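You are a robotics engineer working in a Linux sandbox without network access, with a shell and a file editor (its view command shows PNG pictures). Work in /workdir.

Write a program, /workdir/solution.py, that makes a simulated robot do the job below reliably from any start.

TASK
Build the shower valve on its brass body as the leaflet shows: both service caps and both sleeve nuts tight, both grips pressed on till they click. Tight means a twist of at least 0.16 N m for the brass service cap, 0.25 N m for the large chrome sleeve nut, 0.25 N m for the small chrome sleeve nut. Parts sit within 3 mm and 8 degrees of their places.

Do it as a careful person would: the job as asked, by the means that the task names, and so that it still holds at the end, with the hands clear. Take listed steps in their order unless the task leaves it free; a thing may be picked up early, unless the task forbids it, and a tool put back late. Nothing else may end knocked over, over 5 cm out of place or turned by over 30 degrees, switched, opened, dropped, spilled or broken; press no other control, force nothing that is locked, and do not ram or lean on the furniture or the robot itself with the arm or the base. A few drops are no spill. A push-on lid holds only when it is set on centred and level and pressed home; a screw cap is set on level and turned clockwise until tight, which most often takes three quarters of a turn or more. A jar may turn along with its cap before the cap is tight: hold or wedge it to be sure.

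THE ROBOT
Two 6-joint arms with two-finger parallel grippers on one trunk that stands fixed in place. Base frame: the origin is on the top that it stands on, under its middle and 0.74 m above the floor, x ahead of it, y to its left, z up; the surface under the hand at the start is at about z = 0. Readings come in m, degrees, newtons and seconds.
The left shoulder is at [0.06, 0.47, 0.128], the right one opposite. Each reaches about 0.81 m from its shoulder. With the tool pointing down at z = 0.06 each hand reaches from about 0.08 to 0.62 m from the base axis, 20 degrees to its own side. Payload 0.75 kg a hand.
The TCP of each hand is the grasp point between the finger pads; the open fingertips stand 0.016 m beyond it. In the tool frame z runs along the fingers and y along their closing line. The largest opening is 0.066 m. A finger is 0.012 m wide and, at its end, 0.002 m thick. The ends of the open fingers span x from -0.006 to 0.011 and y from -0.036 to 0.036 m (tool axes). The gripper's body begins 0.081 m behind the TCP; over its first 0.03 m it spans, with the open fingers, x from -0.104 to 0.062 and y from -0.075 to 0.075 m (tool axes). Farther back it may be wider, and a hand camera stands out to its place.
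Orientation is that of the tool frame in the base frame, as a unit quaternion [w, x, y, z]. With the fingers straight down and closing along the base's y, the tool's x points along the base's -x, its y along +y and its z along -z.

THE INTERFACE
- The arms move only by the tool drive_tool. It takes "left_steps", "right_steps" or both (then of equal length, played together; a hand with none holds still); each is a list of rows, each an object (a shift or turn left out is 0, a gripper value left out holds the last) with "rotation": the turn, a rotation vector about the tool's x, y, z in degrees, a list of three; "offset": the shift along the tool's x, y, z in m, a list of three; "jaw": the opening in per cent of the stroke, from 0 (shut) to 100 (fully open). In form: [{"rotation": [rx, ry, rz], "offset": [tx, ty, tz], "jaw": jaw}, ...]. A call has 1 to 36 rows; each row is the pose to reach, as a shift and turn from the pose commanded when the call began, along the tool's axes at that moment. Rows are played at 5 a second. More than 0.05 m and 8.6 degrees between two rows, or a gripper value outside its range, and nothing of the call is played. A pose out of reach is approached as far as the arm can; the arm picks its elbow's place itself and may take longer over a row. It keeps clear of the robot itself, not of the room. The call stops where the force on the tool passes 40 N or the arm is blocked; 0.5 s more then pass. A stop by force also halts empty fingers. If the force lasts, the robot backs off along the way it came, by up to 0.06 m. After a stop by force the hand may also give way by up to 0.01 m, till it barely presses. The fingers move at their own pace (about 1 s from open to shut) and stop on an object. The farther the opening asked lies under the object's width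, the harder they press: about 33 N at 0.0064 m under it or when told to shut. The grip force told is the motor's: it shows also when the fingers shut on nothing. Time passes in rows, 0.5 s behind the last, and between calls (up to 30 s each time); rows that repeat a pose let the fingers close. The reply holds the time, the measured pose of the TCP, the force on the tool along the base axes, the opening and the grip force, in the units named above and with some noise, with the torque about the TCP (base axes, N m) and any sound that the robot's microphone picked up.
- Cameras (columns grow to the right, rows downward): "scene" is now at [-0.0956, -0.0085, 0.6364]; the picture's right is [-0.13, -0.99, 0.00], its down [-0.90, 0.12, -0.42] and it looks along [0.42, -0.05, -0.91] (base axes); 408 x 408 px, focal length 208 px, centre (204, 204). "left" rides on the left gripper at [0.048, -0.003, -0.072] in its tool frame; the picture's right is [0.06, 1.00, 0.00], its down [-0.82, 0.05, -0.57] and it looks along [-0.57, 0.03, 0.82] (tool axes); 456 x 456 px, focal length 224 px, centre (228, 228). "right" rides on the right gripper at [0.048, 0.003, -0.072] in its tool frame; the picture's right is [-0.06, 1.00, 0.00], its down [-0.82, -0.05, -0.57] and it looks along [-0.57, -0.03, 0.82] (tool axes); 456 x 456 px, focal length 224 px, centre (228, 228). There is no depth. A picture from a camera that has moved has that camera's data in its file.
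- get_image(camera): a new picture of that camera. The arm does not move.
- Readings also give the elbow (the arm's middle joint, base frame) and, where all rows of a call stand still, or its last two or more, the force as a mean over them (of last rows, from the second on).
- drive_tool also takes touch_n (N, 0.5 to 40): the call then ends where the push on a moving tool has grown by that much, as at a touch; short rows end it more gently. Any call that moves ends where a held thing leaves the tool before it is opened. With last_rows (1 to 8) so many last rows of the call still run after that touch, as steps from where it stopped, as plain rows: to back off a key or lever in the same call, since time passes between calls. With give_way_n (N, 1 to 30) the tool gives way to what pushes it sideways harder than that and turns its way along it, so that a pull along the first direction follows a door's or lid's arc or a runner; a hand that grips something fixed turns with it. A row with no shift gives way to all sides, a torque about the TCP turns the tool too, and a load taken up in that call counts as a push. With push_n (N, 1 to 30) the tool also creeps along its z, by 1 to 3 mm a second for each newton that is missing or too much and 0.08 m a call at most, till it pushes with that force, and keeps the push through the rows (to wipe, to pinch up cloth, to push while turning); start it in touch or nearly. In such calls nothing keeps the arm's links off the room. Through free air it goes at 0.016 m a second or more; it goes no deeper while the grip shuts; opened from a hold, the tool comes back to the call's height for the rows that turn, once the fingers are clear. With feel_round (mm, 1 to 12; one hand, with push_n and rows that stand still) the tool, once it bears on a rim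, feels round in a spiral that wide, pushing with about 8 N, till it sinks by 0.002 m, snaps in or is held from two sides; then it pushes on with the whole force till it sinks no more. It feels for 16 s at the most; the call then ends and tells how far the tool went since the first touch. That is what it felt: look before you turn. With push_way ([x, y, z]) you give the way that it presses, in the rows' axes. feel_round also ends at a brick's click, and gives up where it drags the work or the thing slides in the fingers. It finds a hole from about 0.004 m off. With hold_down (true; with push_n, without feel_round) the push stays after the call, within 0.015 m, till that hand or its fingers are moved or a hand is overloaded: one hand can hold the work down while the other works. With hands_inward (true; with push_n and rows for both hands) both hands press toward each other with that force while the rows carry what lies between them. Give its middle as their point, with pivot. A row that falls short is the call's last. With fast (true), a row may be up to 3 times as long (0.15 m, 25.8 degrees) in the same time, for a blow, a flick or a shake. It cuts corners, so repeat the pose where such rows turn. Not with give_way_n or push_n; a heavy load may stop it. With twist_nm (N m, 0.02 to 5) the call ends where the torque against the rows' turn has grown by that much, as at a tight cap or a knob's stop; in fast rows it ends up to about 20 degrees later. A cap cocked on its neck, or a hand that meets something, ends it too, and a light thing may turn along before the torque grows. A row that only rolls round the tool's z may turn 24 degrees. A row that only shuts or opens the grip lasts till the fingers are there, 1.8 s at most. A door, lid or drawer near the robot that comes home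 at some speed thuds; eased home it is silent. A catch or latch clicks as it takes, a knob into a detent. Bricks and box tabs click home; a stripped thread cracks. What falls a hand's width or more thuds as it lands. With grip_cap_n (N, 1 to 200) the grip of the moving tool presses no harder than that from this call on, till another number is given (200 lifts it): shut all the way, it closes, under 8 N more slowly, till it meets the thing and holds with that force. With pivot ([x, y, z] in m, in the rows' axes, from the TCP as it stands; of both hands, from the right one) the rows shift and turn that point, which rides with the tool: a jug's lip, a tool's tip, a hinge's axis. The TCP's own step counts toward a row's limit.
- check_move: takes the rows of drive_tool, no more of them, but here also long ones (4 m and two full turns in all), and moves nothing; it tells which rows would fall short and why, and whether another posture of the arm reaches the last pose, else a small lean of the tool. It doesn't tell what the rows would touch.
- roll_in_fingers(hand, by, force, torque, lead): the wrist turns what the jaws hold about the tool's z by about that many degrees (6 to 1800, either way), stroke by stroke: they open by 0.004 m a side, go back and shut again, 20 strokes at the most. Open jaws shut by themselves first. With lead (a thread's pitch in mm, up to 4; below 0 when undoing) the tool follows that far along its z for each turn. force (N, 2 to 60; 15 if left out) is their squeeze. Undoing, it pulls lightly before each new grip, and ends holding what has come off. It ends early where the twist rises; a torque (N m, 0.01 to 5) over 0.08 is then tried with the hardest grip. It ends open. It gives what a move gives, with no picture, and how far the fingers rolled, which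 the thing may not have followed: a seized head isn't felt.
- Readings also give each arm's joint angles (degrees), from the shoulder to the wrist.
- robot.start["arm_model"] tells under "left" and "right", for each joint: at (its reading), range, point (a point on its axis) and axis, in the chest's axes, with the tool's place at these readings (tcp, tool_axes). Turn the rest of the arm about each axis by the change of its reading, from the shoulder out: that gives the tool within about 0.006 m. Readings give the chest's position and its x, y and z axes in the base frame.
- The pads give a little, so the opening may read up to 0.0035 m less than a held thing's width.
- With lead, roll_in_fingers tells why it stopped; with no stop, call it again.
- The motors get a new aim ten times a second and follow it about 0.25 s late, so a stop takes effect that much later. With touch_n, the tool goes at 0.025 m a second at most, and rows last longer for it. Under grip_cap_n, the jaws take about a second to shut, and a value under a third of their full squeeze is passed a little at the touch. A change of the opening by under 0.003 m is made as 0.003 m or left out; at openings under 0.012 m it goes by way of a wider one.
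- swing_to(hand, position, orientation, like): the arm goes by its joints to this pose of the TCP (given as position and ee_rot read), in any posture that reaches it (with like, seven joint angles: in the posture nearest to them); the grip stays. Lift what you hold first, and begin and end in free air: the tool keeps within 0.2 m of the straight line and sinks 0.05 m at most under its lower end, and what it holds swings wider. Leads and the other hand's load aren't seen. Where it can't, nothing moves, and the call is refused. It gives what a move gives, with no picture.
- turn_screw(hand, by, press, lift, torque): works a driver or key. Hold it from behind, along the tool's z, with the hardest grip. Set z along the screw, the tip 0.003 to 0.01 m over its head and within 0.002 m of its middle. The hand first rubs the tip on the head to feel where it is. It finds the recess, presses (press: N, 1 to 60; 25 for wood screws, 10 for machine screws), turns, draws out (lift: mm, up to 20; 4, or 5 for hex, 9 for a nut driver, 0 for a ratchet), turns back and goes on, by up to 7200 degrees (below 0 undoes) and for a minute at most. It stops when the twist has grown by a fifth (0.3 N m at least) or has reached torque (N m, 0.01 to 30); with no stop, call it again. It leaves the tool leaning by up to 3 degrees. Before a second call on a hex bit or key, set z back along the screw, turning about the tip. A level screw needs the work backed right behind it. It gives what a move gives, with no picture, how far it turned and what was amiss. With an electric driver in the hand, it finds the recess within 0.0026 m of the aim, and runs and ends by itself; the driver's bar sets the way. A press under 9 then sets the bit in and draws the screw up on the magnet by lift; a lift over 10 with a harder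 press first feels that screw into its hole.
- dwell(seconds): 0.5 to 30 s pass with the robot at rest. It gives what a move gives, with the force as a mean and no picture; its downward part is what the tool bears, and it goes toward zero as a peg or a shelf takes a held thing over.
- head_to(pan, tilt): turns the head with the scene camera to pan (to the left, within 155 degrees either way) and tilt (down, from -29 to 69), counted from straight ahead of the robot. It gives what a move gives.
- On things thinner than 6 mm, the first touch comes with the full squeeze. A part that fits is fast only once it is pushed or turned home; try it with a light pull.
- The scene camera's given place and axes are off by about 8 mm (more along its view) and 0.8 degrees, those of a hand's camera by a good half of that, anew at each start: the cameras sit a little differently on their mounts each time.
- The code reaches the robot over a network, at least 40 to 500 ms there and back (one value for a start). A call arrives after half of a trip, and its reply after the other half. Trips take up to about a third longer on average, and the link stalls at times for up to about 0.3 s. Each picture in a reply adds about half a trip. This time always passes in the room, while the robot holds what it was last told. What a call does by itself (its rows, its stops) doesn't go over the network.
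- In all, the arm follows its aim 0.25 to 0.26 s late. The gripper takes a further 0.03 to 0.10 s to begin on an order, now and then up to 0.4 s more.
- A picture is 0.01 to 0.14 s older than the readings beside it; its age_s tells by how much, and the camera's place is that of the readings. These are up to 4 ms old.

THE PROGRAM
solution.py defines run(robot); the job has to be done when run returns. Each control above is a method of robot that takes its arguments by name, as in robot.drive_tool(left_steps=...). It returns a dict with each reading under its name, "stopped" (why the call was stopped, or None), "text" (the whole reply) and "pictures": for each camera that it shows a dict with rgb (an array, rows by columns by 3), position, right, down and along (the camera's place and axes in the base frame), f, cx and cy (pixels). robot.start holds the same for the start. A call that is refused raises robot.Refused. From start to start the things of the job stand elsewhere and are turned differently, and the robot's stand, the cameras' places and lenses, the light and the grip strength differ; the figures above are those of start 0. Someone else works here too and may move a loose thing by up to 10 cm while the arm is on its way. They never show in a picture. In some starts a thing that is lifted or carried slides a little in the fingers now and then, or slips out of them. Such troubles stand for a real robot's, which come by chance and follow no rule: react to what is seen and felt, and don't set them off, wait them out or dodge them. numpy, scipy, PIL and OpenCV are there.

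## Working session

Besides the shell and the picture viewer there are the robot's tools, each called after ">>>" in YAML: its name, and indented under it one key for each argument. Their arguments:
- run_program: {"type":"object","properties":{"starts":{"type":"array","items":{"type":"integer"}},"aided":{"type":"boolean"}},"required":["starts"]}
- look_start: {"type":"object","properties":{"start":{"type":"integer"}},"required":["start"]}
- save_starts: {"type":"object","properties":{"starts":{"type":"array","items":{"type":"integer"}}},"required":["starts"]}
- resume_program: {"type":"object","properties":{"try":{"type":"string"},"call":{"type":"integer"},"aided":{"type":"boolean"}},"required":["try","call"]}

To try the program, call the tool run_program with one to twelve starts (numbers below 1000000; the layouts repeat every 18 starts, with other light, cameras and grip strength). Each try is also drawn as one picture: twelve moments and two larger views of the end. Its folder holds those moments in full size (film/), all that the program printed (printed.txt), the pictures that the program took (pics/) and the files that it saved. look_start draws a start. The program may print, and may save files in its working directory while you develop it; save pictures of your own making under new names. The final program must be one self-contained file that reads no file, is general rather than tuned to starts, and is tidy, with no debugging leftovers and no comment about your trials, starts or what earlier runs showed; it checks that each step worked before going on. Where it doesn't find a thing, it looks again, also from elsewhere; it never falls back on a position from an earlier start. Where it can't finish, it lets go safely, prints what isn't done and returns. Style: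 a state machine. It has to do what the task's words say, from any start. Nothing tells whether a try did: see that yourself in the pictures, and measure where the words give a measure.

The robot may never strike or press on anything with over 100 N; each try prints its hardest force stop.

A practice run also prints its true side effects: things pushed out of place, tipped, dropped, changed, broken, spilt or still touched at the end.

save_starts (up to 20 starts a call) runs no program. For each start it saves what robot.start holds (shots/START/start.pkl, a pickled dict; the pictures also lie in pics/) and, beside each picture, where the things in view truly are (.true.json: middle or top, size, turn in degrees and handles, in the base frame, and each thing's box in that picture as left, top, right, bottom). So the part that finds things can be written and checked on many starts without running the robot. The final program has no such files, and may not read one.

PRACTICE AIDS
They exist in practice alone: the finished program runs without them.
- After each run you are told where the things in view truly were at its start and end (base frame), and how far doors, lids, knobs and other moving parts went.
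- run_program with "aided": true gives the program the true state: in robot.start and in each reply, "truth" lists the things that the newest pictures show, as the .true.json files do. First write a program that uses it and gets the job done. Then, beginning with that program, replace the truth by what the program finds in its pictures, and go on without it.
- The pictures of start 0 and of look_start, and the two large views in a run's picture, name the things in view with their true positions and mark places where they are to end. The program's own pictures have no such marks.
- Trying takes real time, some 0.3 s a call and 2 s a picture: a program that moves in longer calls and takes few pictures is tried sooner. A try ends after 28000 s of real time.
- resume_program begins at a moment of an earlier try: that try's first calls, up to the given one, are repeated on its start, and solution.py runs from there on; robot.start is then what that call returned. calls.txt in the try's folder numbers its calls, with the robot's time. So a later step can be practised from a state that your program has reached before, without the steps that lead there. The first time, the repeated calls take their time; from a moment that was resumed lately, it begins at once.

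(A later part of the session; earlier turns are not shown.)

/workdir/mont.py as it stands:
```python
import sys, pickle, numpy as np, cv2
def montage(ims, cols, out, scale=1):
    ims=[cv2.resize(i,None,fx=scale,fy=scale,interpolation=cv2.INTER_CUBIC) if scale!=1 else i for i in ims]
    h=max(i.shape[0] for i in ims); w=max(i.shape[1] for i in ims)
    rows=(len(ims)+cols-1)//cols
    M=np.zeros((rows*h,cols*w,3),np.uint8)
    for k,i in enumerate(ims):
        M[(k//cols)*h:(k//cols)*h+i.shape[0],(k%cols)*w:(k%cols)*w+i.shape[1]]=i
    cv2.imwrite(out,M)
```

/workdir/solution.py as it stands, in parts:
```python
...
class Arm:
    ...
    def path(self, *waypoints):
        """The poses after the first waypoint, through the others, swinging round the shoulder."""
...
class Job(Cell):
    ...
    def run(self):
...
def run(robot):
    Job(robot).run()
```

View /workdir/runs/030_start215/film.png

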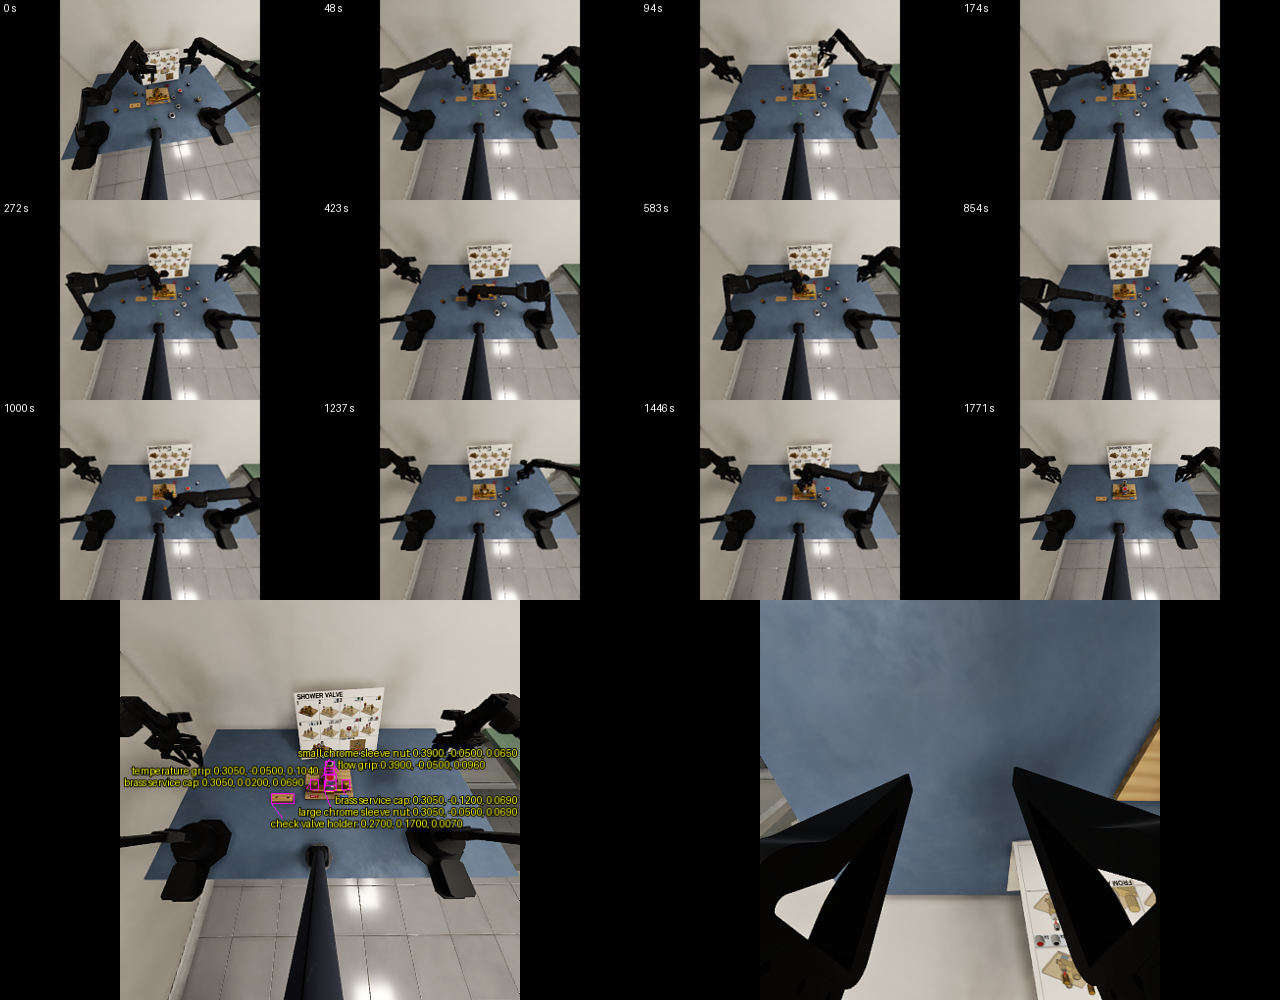

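View /workdir/runs/030_start307/film.png

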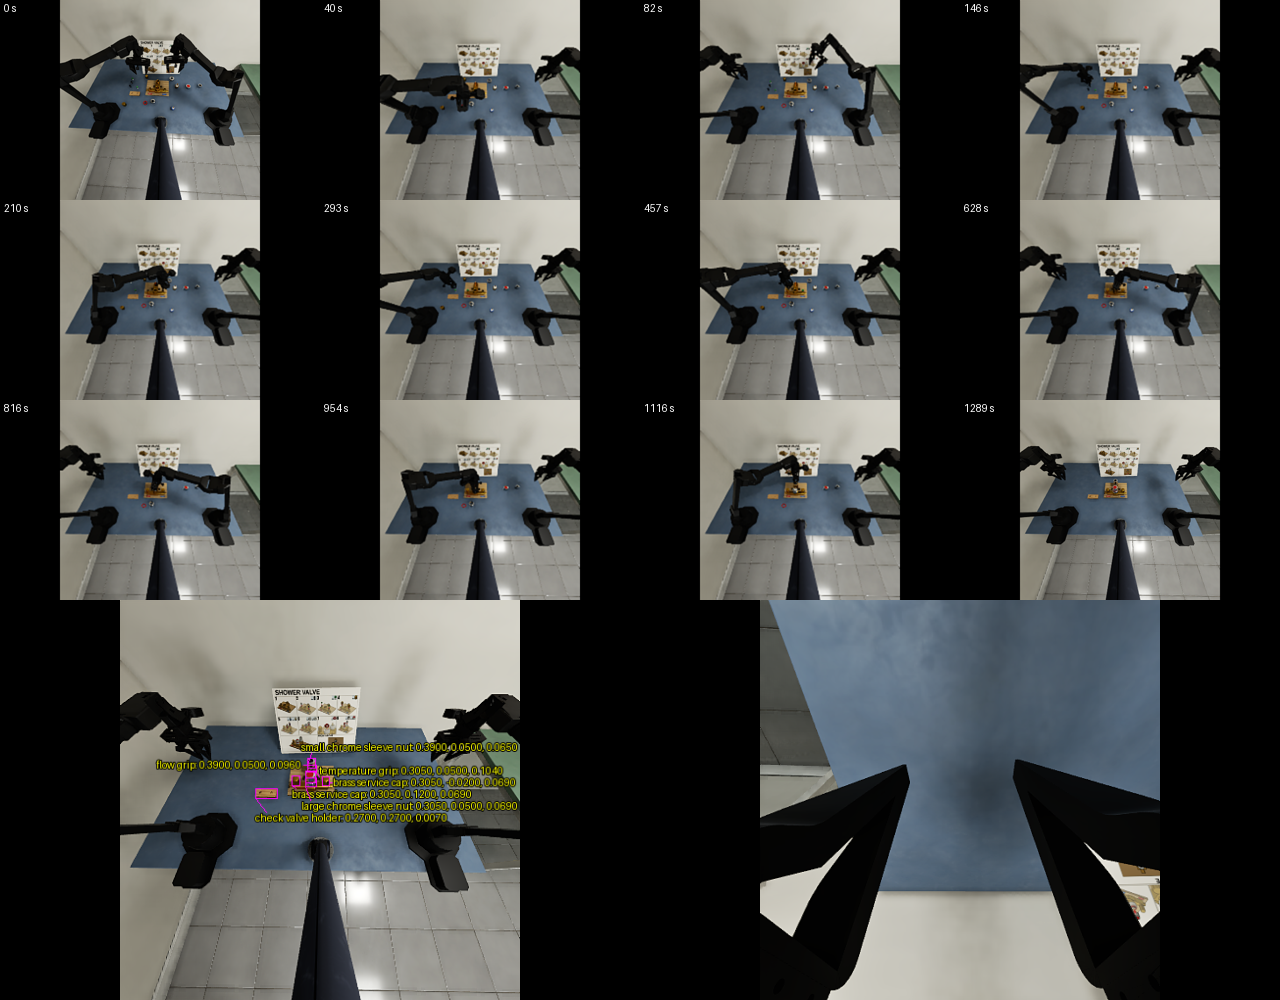

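View /workdir/v/a.png

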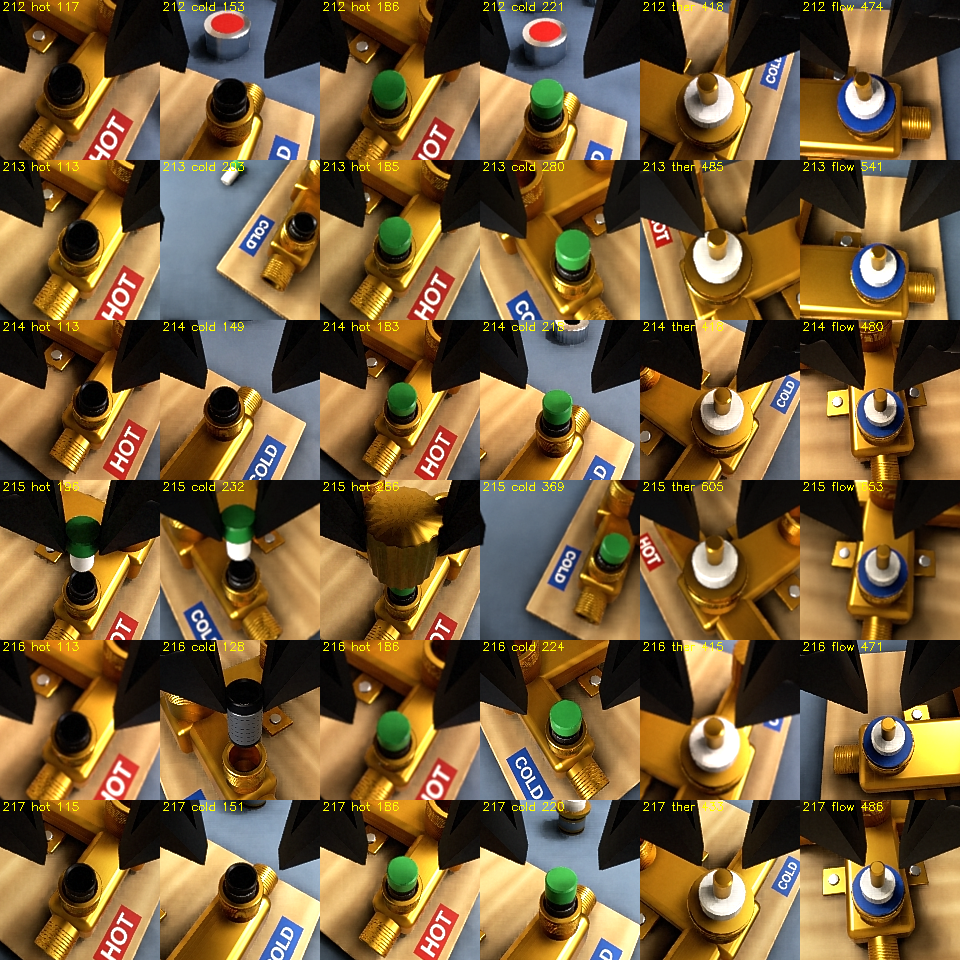

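View /workdir/v/b.png

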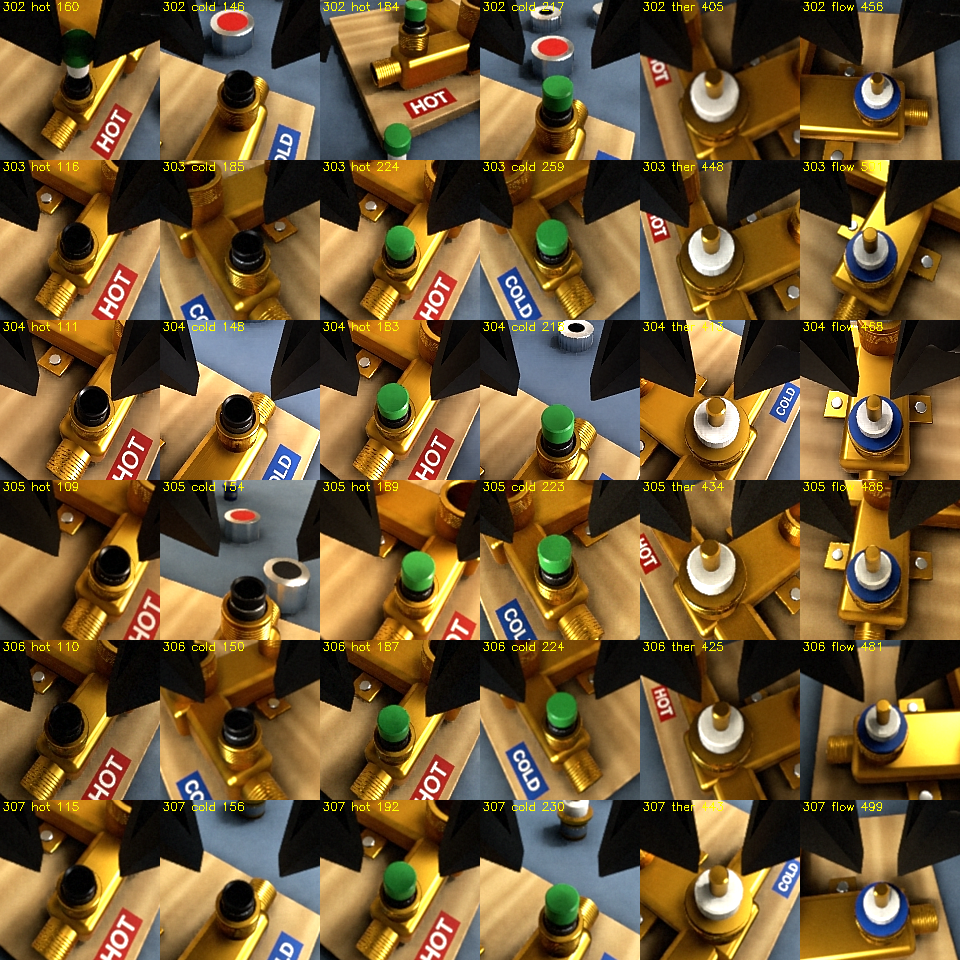

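```bash
cd /workdir && cat > t46.py <<'EOF'
from lib import *
def tile(run,n,box,size):
    f=glob.glob(f'runs/{run}/pics/{n:03d}_*.png')[0]
    im=cv2.imread(f)[box[0]:box[1],box[2]:box[3]]
    im=np.ascontiguousarray(cv2.convertScaleAbs(cv2.resize(im,(size,size),interpolation=cv2.INTER_CUBIC),alpha=1.3)[::-1,::-1])
    cv2.putText(im,f'{run[-3:]} {n}',(2,12),0,0.45,(0,255,255)); return im
box=(95,255,148,308)
ims=[tile('030_start307',n,box,300) for n in (512,552,555,681)]+[tile('030_start217',n,box,300) for n in (500,519,522,637)]
montage(ims,4,'v/c.png')
ns=sorted(int(os.path.basename(f).split('_')[0]) for f in glob.glob('runs/030_start215/pics/*t.png'))
ns=[n for n in ns if 320<=n<=520]; print(ns)
montage([tile('030_start215',n,(0,456,0,456),200) for n in ns],7,'v/d.png')
EOF
python3 t46.py; sed -n '505,612p' runs/030_start307/calls.txt | awk '{printf "%s:%s ",$1,$2} END{print ""}'; grep -n "class Screwing" -A95 solution.py
```

```text
[326, 333, 352, 358, 364, 366, 369, 371, 373, 375, 377, 379, 382, 384, 386, 388, 390, 392, 395, 397, 399, 401, 403, 405, 407, 410, 412, 414, 417, 423, 440, 442, 444, 447, 449, 452, 458, 477, 479, 481, 484, 486, 488, 494, 498, 515, 517]
505:872.2 506:872.4 507:874.3 508:876.0 509:877.6 510:879.2 511:880.8 512:882.6 513:888.8 514:889.9 515:892.0 516:896.0 517:897.0 518:898.8 519:906.6 520:907.6 521:909.7 522:913.8 523:914.8 524:916.7 525:924.6 526:925.6 527:927.7 528:931.8 529:932.8 530:934.3 531:935.5 532:943.8 533:949.0 534:950.3 535:954.3 536:955.4 537:956.8 538:957.8 539:970.5 540:972.2 541:973.5 542:974.7 543:975.9 544:977.0 545:978.2 546:980.5 547:985.3 548:985.5 549:987.9 550:989.3 551:990.8 552:992.2 553:993.7 554:993.8 555:996.1 556:998.0 557:1001.9 558:1002.0 559:1003.5 560:1004.9 561:1006.4 562:1007.8 563:1009.1 564:1010.3 565:1011.6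 566:1012.8 567:1014.1 568:1015.3 569:1016.6 570:1017.8 571:1019.1 572:1020.4 573:1021.6 574:1022.9 575:1024.1 576:1025.4 577:1026.4 578:1028.5 579:1030.5 580:1030.7 581:1037.2 582:1037.3 583:1039.0 584:1040.7 585:1042.3 586:1043.9 587:1045.7 588:1047.1 589:1053.0 590:1054.0 591:1056.2 592:1060.2 593:1061.2 594:1063.0 595:1069.7 596:1070.7 597:1072.1 598:1076.2 599:1077.2 600:1078.7 601:1087.3 602:1088.4 603:1090.0 604:1094.1 605:1095.1 606:1096.5 607:1097.8 608:1106.0 609:1107.2 610:1108.5 611:1109.9 612:1111.1 
1804:class Screwing:
1805-    """A hand that turns a cap or a nut clockwise, stroke by stroke."""
1806-
1807-    def __init__(self, arm, place, handling, turned):
1808-        self.arm, self.handling, self.turned = arm, handling, turned
1809-        self.start = place + self.lead(turned) * UP
1810-        self.place, self.aim, self.opening = place, -ROLL_LIMIT, arm.jaw
1811-        self.enough, self.ample = handling.torque + TWIST_MARGIN, 1.6 * handling.torque + TWIST_MARGIN
1812-
1813-    @staticmethod
1814-    def lead(turned):
1815-        return THREAD_PITCH * np.clip(turned / (2 * np.pi), 0, 3)
1816-
1817-    @property
1818-    def roll(self):
1819-        return self.arm.roll(self.arm.tool)
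1820-
1821-    @property
1822-    def twist(self):
1823-        reply = self.arm.reply
1824-        return reply.get(self.arm.side + "_mean torque", reply[self.arm.side + "_torque"])[2]
1825-
1826-    def roll_to(self, end, step, force, **options):
1827-        rolls = np.linspace(self.aim, end, int(abs(end - self.aim) / step) + 2)[1:]
1828-        stopped = self.arm.follow([self.arm.facing(self.place, roll) for roll in [*rolls, end]], force, **options)
1829-        self.aim = end
1830-        if stopped:
1831-            self.arm.command = self.arm.command @ pose(rotation=rot_z(self.twist / TWIST_STIFFNESS))
1832-            self.aim = self.roll
1833-        return stopped
1834-
1835-    def stroke(self):
1836-        """Turns until the wrist is at its end or the thread resists. Tells whether it resists."""
1837-        start = self.roll
1838-        quick = np.clip(start + FREE_TURNING - self.turned, start, ROLL_LIMIT - 15 * DEG)
1839-        stopped = (self.roll_to(quick, 14 * DEG, SCREW_FORCE, twist_nm=0.14)
1840-                   or self.roll_to(ROLL_LIMIT - 15 * DEG, 5 * DEG, SCREW_FORCE, twist_nm=0.12))
1841-        self.turned += self.roll - start
1842-        return bool(stopped)
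1843-
1844-    def load(self):
1845-        """Twists harder, step by step, until it is amply tight or the fingers slip. Gives the highest twist."""
1846-        highest, start = 0.0, self.roll
1847-        while highest < self.ample and self.aim < min(start + 22 * DEG, ROLL_LIMIT):
1848-            self.roll_to(self.aim + 1.2 * DEG, DEG, SCREW_FORCE)
1849-            highest = max(highest, self.twist)
1850-        self.turned += self.roll - start
1851-        self.roll_to(self.roll + 0.3 * DEG, 5 * DEG, 0)
1852-        return highest
1853-
1854-    def take_hold(self):
1855-        self.arm.set_jaw(0)
1856-        if abs(self.arm.opening - self.handling.width) > WIDTH_PLAY:
1857-            raise Trouble("the fingers did not close on it")
1858-
1859-    def let_go(self):
1860-        self.arm.set_jaw(self.opening)
1861-        self.arm.resync_roll()
1862-
1863-    def wind_back(self, roll):
1864-        """Rolls the open hand, and follows the thread down."""
1865-        self.place = self.start - self.lead(self.turned) * UP
1866-        self.roll_to(roll, 22 * DEG, 0)
1867-        self.arm.correct(self.arm.facing(self.place, roll), np.zeros(3))
1868-        self.arm.go([self.arm.facing(self.place, roll)])
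1869-
1870-    def loosen(self):
1871-        while self.turned > 0:
1872-            self.wind_back(ROLL_LIMIT)
1873-            self.take_hold()
1874-            back = min(self.turned, 2 * ROLL_LIMIT)
1875-            self.roll_to(ROLL_LIMIT - back, 10 * DEG, 0)
1876-            self.turned -= back
1877-            self.let_go()
1878-
1879-    def tighten(self):
1880-        """Screws until the twist is ample, or has been enough in two holds, and gives it. What jams early is undone."""
1881-        twists = []
1882-        for _ in range(MAX_STROKES):
1883-            if twists:
1884-                self.wind_back(-ROLL_LIMIT)
1885-            self.take_hold()
1886-            twists.append(self.load() if self.stroke() else 0.0)
1887-            self.let_go()
1888-            if twists[-1] > self.ample or sum(twist > self.enough for twist in twists) >= 2:
1889-                break
1890-        if max(twists) < self.enough:
1891-            raise Trouble(f"it is not tight after {self.turned / DEG:.0f} degrees")
1892-        if self.turned < LEAST_TURNING:
1893-            self.loosen()
1894-            raise Trouble("it jammed on its thread")
1895-        return max(twists)
1896-
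1897-
1898-# --------------------------------------------------------------------------
1899-# The job as a state machine. Each state does its work and names the next.
```

View /workdir/v/c.png

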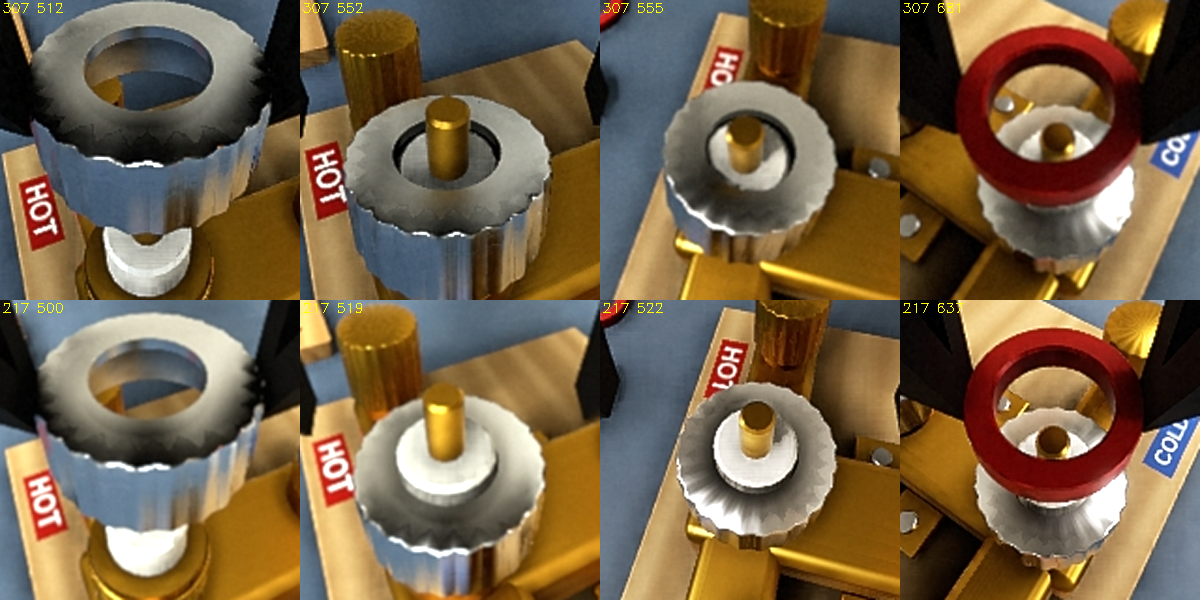

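View /workdir/v/d.png

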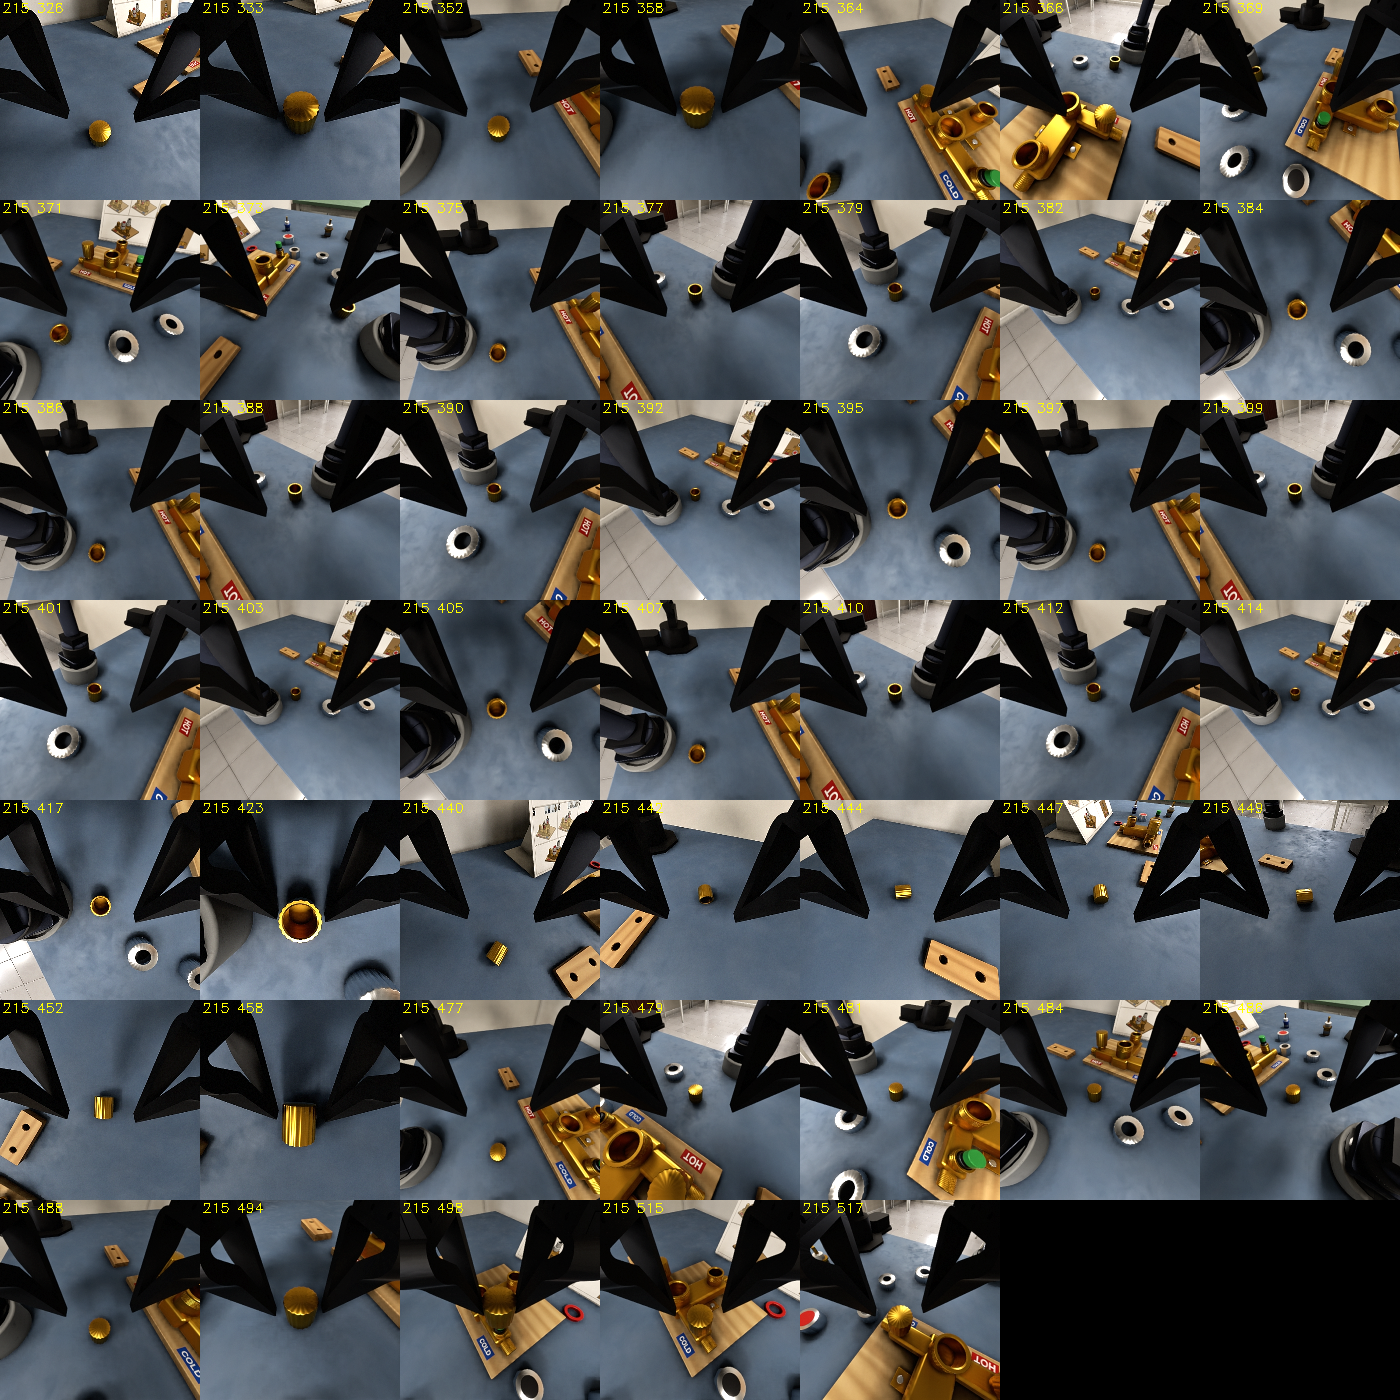

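```bash
cd /workdir && for r in runs/029_* runs/030_*; do m=$(grep -v -e "tight with" -e "valve is built" $r/printed.txt | cut -c1-90 | tr '\n' '|'); [ -n "$m" ] && echo "${r##*start}: $m"; done; echo; grep -c "valve is built" runs/029_*/printed.txt runs/030_*/printed.txt | grep -c ":1"
cat > t47.py <<'EOF'
from lib import *
ims=[]
for run in ['029_start202','029_start205','029_start208','029_start211','030_start213','030_start214','030_start303','029_start206','029_start209']:
    fs=sorted(glob.glob(f'runs/{run}/pics/*t.png'),key=lambda f:int(os.path.basename(f).split('_')[0]))
    ns=[int(os.path.basename(f).split('_')[0]) for f in fs]
    # a study is a string of at least four pictures close together, after the survey
    starts=[i for i in range(28,len(ns)-4) if all(ns[j+1]-ns[j]<=3 for j in range(i,i+3)) and ns[i]-ns[i-1]>3]
    print(run,[(ns[i-2],ns[i-1],ns[i]) for i in starts])
EOF
python3 t47.py; cmp solution.py bak/solution_029.py && cmp solution.py runs/030_start212/solution.py && echo "same file"; grep -n -i -E "open\(|pickle|truth|aided|import |trial|start [0-9]|run [0-9]|TODO|debug" solution.py
```

```text
202: approach (strainer): it is not where it was|
205: grasp (strainer): it is not where it was|
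206: grasp (flow cartridge): the fingers are 3 mm off|grasp (temperature grip): the left hand was stopped: stopped in row 6 (left hand): the hel|approach (flow grip): it is not where it was|
208: grasp (strainer): it is not where it was|
209: approach (flow grip): it is not where it was|
210: put_down (service cap): the left hand was stopped: stopped in row 5 (left hand): the held |
211: grasp (small nut): it is not where it was|
213: grasp (check valve): it is not where it was|
214: grasp (large nut): it is not where it was|
215: grasp (strainer): it is not where it was|carry (service cap): the right hand was stopped: stopped in row 6 (right hand): the held t|approach (service cap): it is not where it was|approach (service cap): it is not where it was|approach (service cap): it is not where it was|
303: grasp (strainer): it is not where it was|
305: grasp (strainer): the fingers are 5 mm off|

24
029_start202 [(82, 87, 112)]
029_start205 [(76, 83, 87), (106, 111, 134)]
029_start208 [(115, 121, 125), (137, 143, 161)]
029_start211 [(534, 570, 576)]
030_start213 [(185, 189, 195), (211, 217, 238)]
030_start214 [(480, 483, 489)]
030_start303 [(116, 120, 127)]
029_start206 [(741, 747, 753), (796, 802, 820)]
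029_start209 [(708, 714, 733)]
same file
13:from collections import Counter
14:from contextlib import suppress
15:from copy import copy
16:from functools import cache, cached_property
18:import cv2
19:import numpy as np
20:from scipy.spatial.transform import Rotation
```

```bash
cd /workdir && cat > t48.py <<'EOF'
from lib import *
ims=[]
for run,n0 in [('029_start202',115),('029_start205',76),('029_start208',115),('029_start211',570),('030_start213',189),('030_start214',483),('030_start215',72),('030_start303',120),('029_start206',796),('029_start209',708)]:
    fs=sorted(glob.glob(f'runs/{run}/pics/*t.png'),key=lambda f:int(os.path.basename(f).split('_')[0]))
    fs=[f for f in fs if int(os.path.basename(f).split('_')[0])>=n0][:8]
    for f in fs:
        im=np.ascontiguousarray(cv2.convertScaleAbs(cv2.resize(cv2.imread(f)[40:360,68:388],(170,170),interpolation=cv2.INTER_AREA),alpha=1.3)[::-1,::-1])
        cv2.putText(im,f"{run[-3:]} {os.path.basename(f).split('_')[0]}",(2,12),0,0.42,(0,255,255)); ims.append(im)
montage(ims[:40],8,'v/a.png'); montage(ims[40:],8,'v/b.png')
EOF
python3 t48.py
```

```text
(no output)
```

View /workdir/v/a.png

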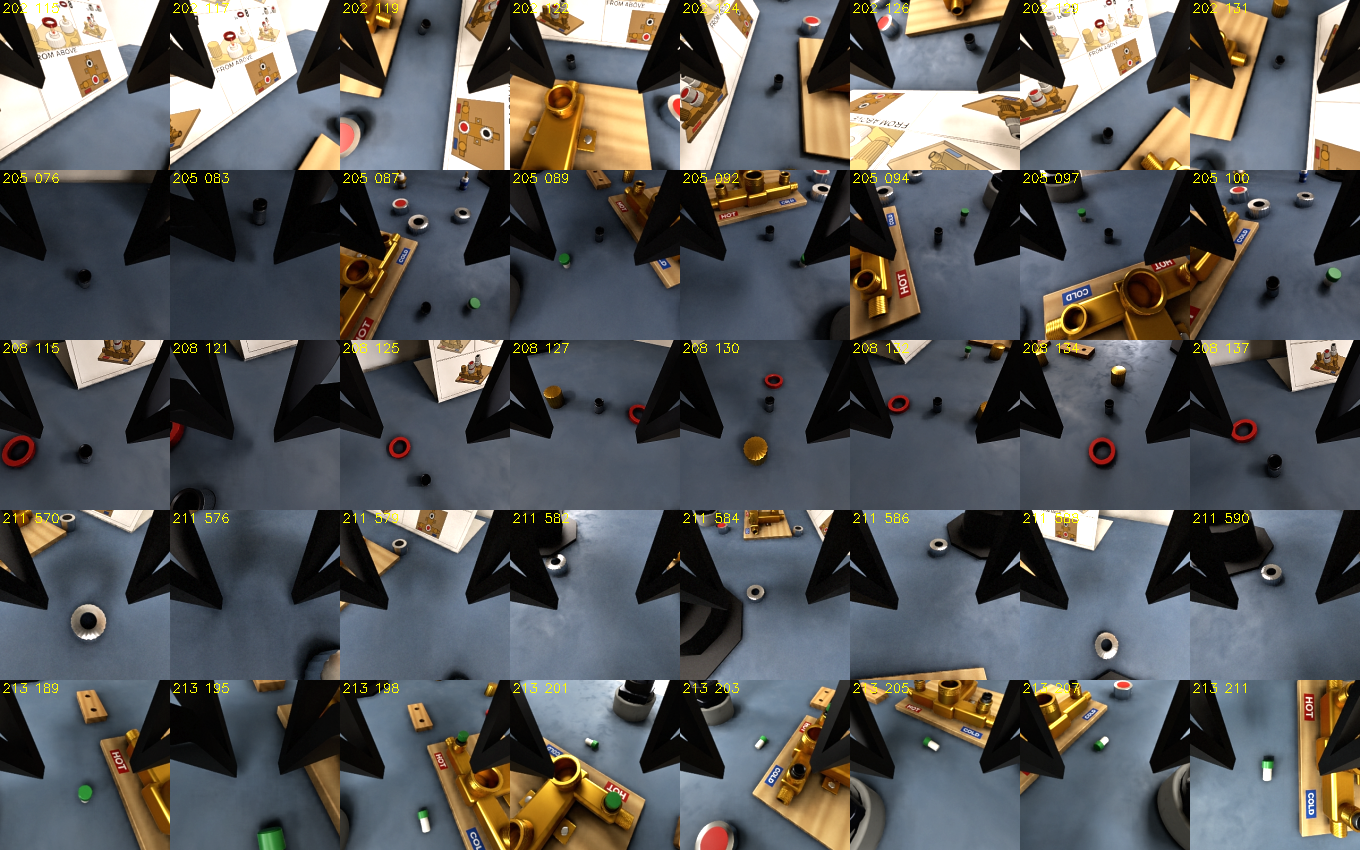

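View /workdir/v/b.png

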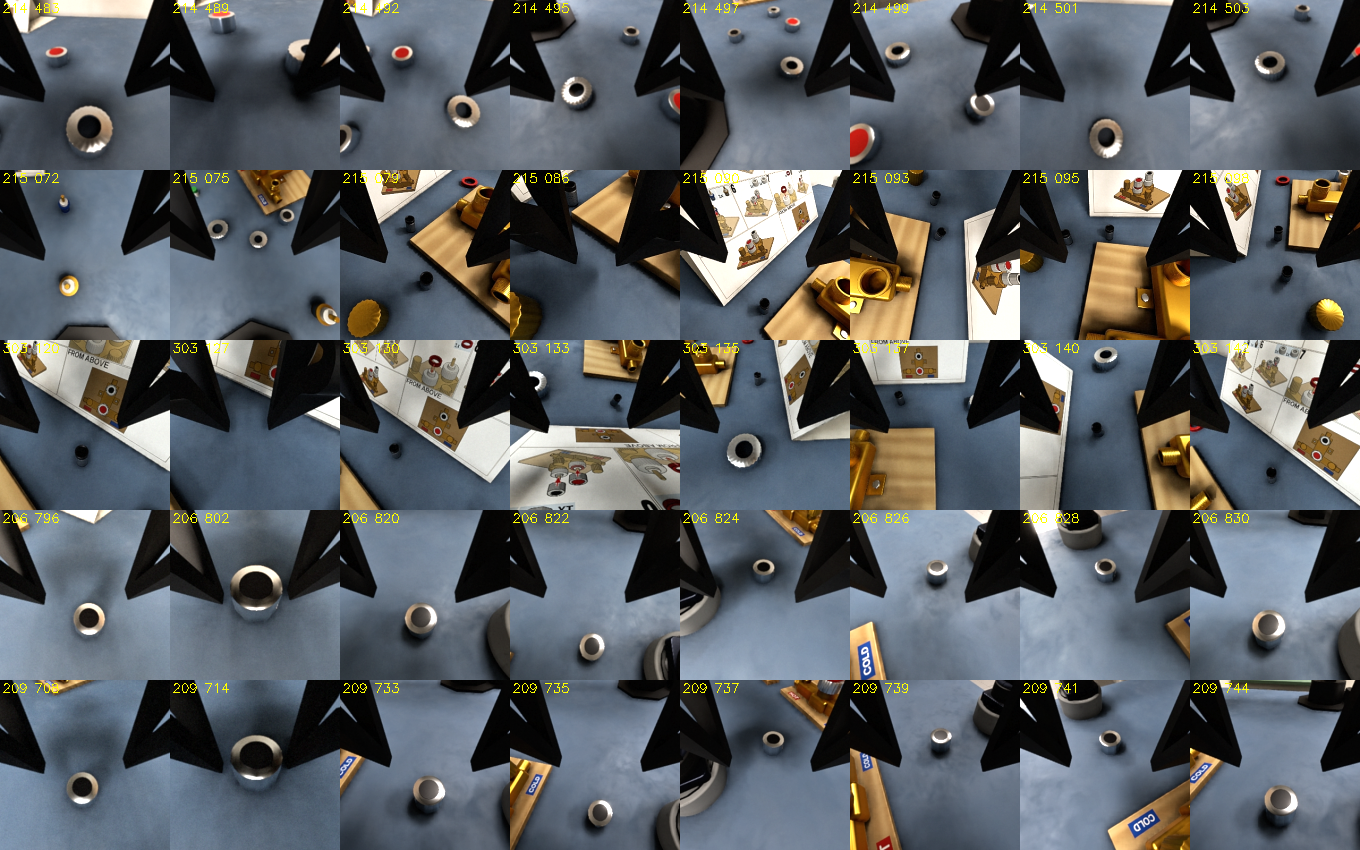

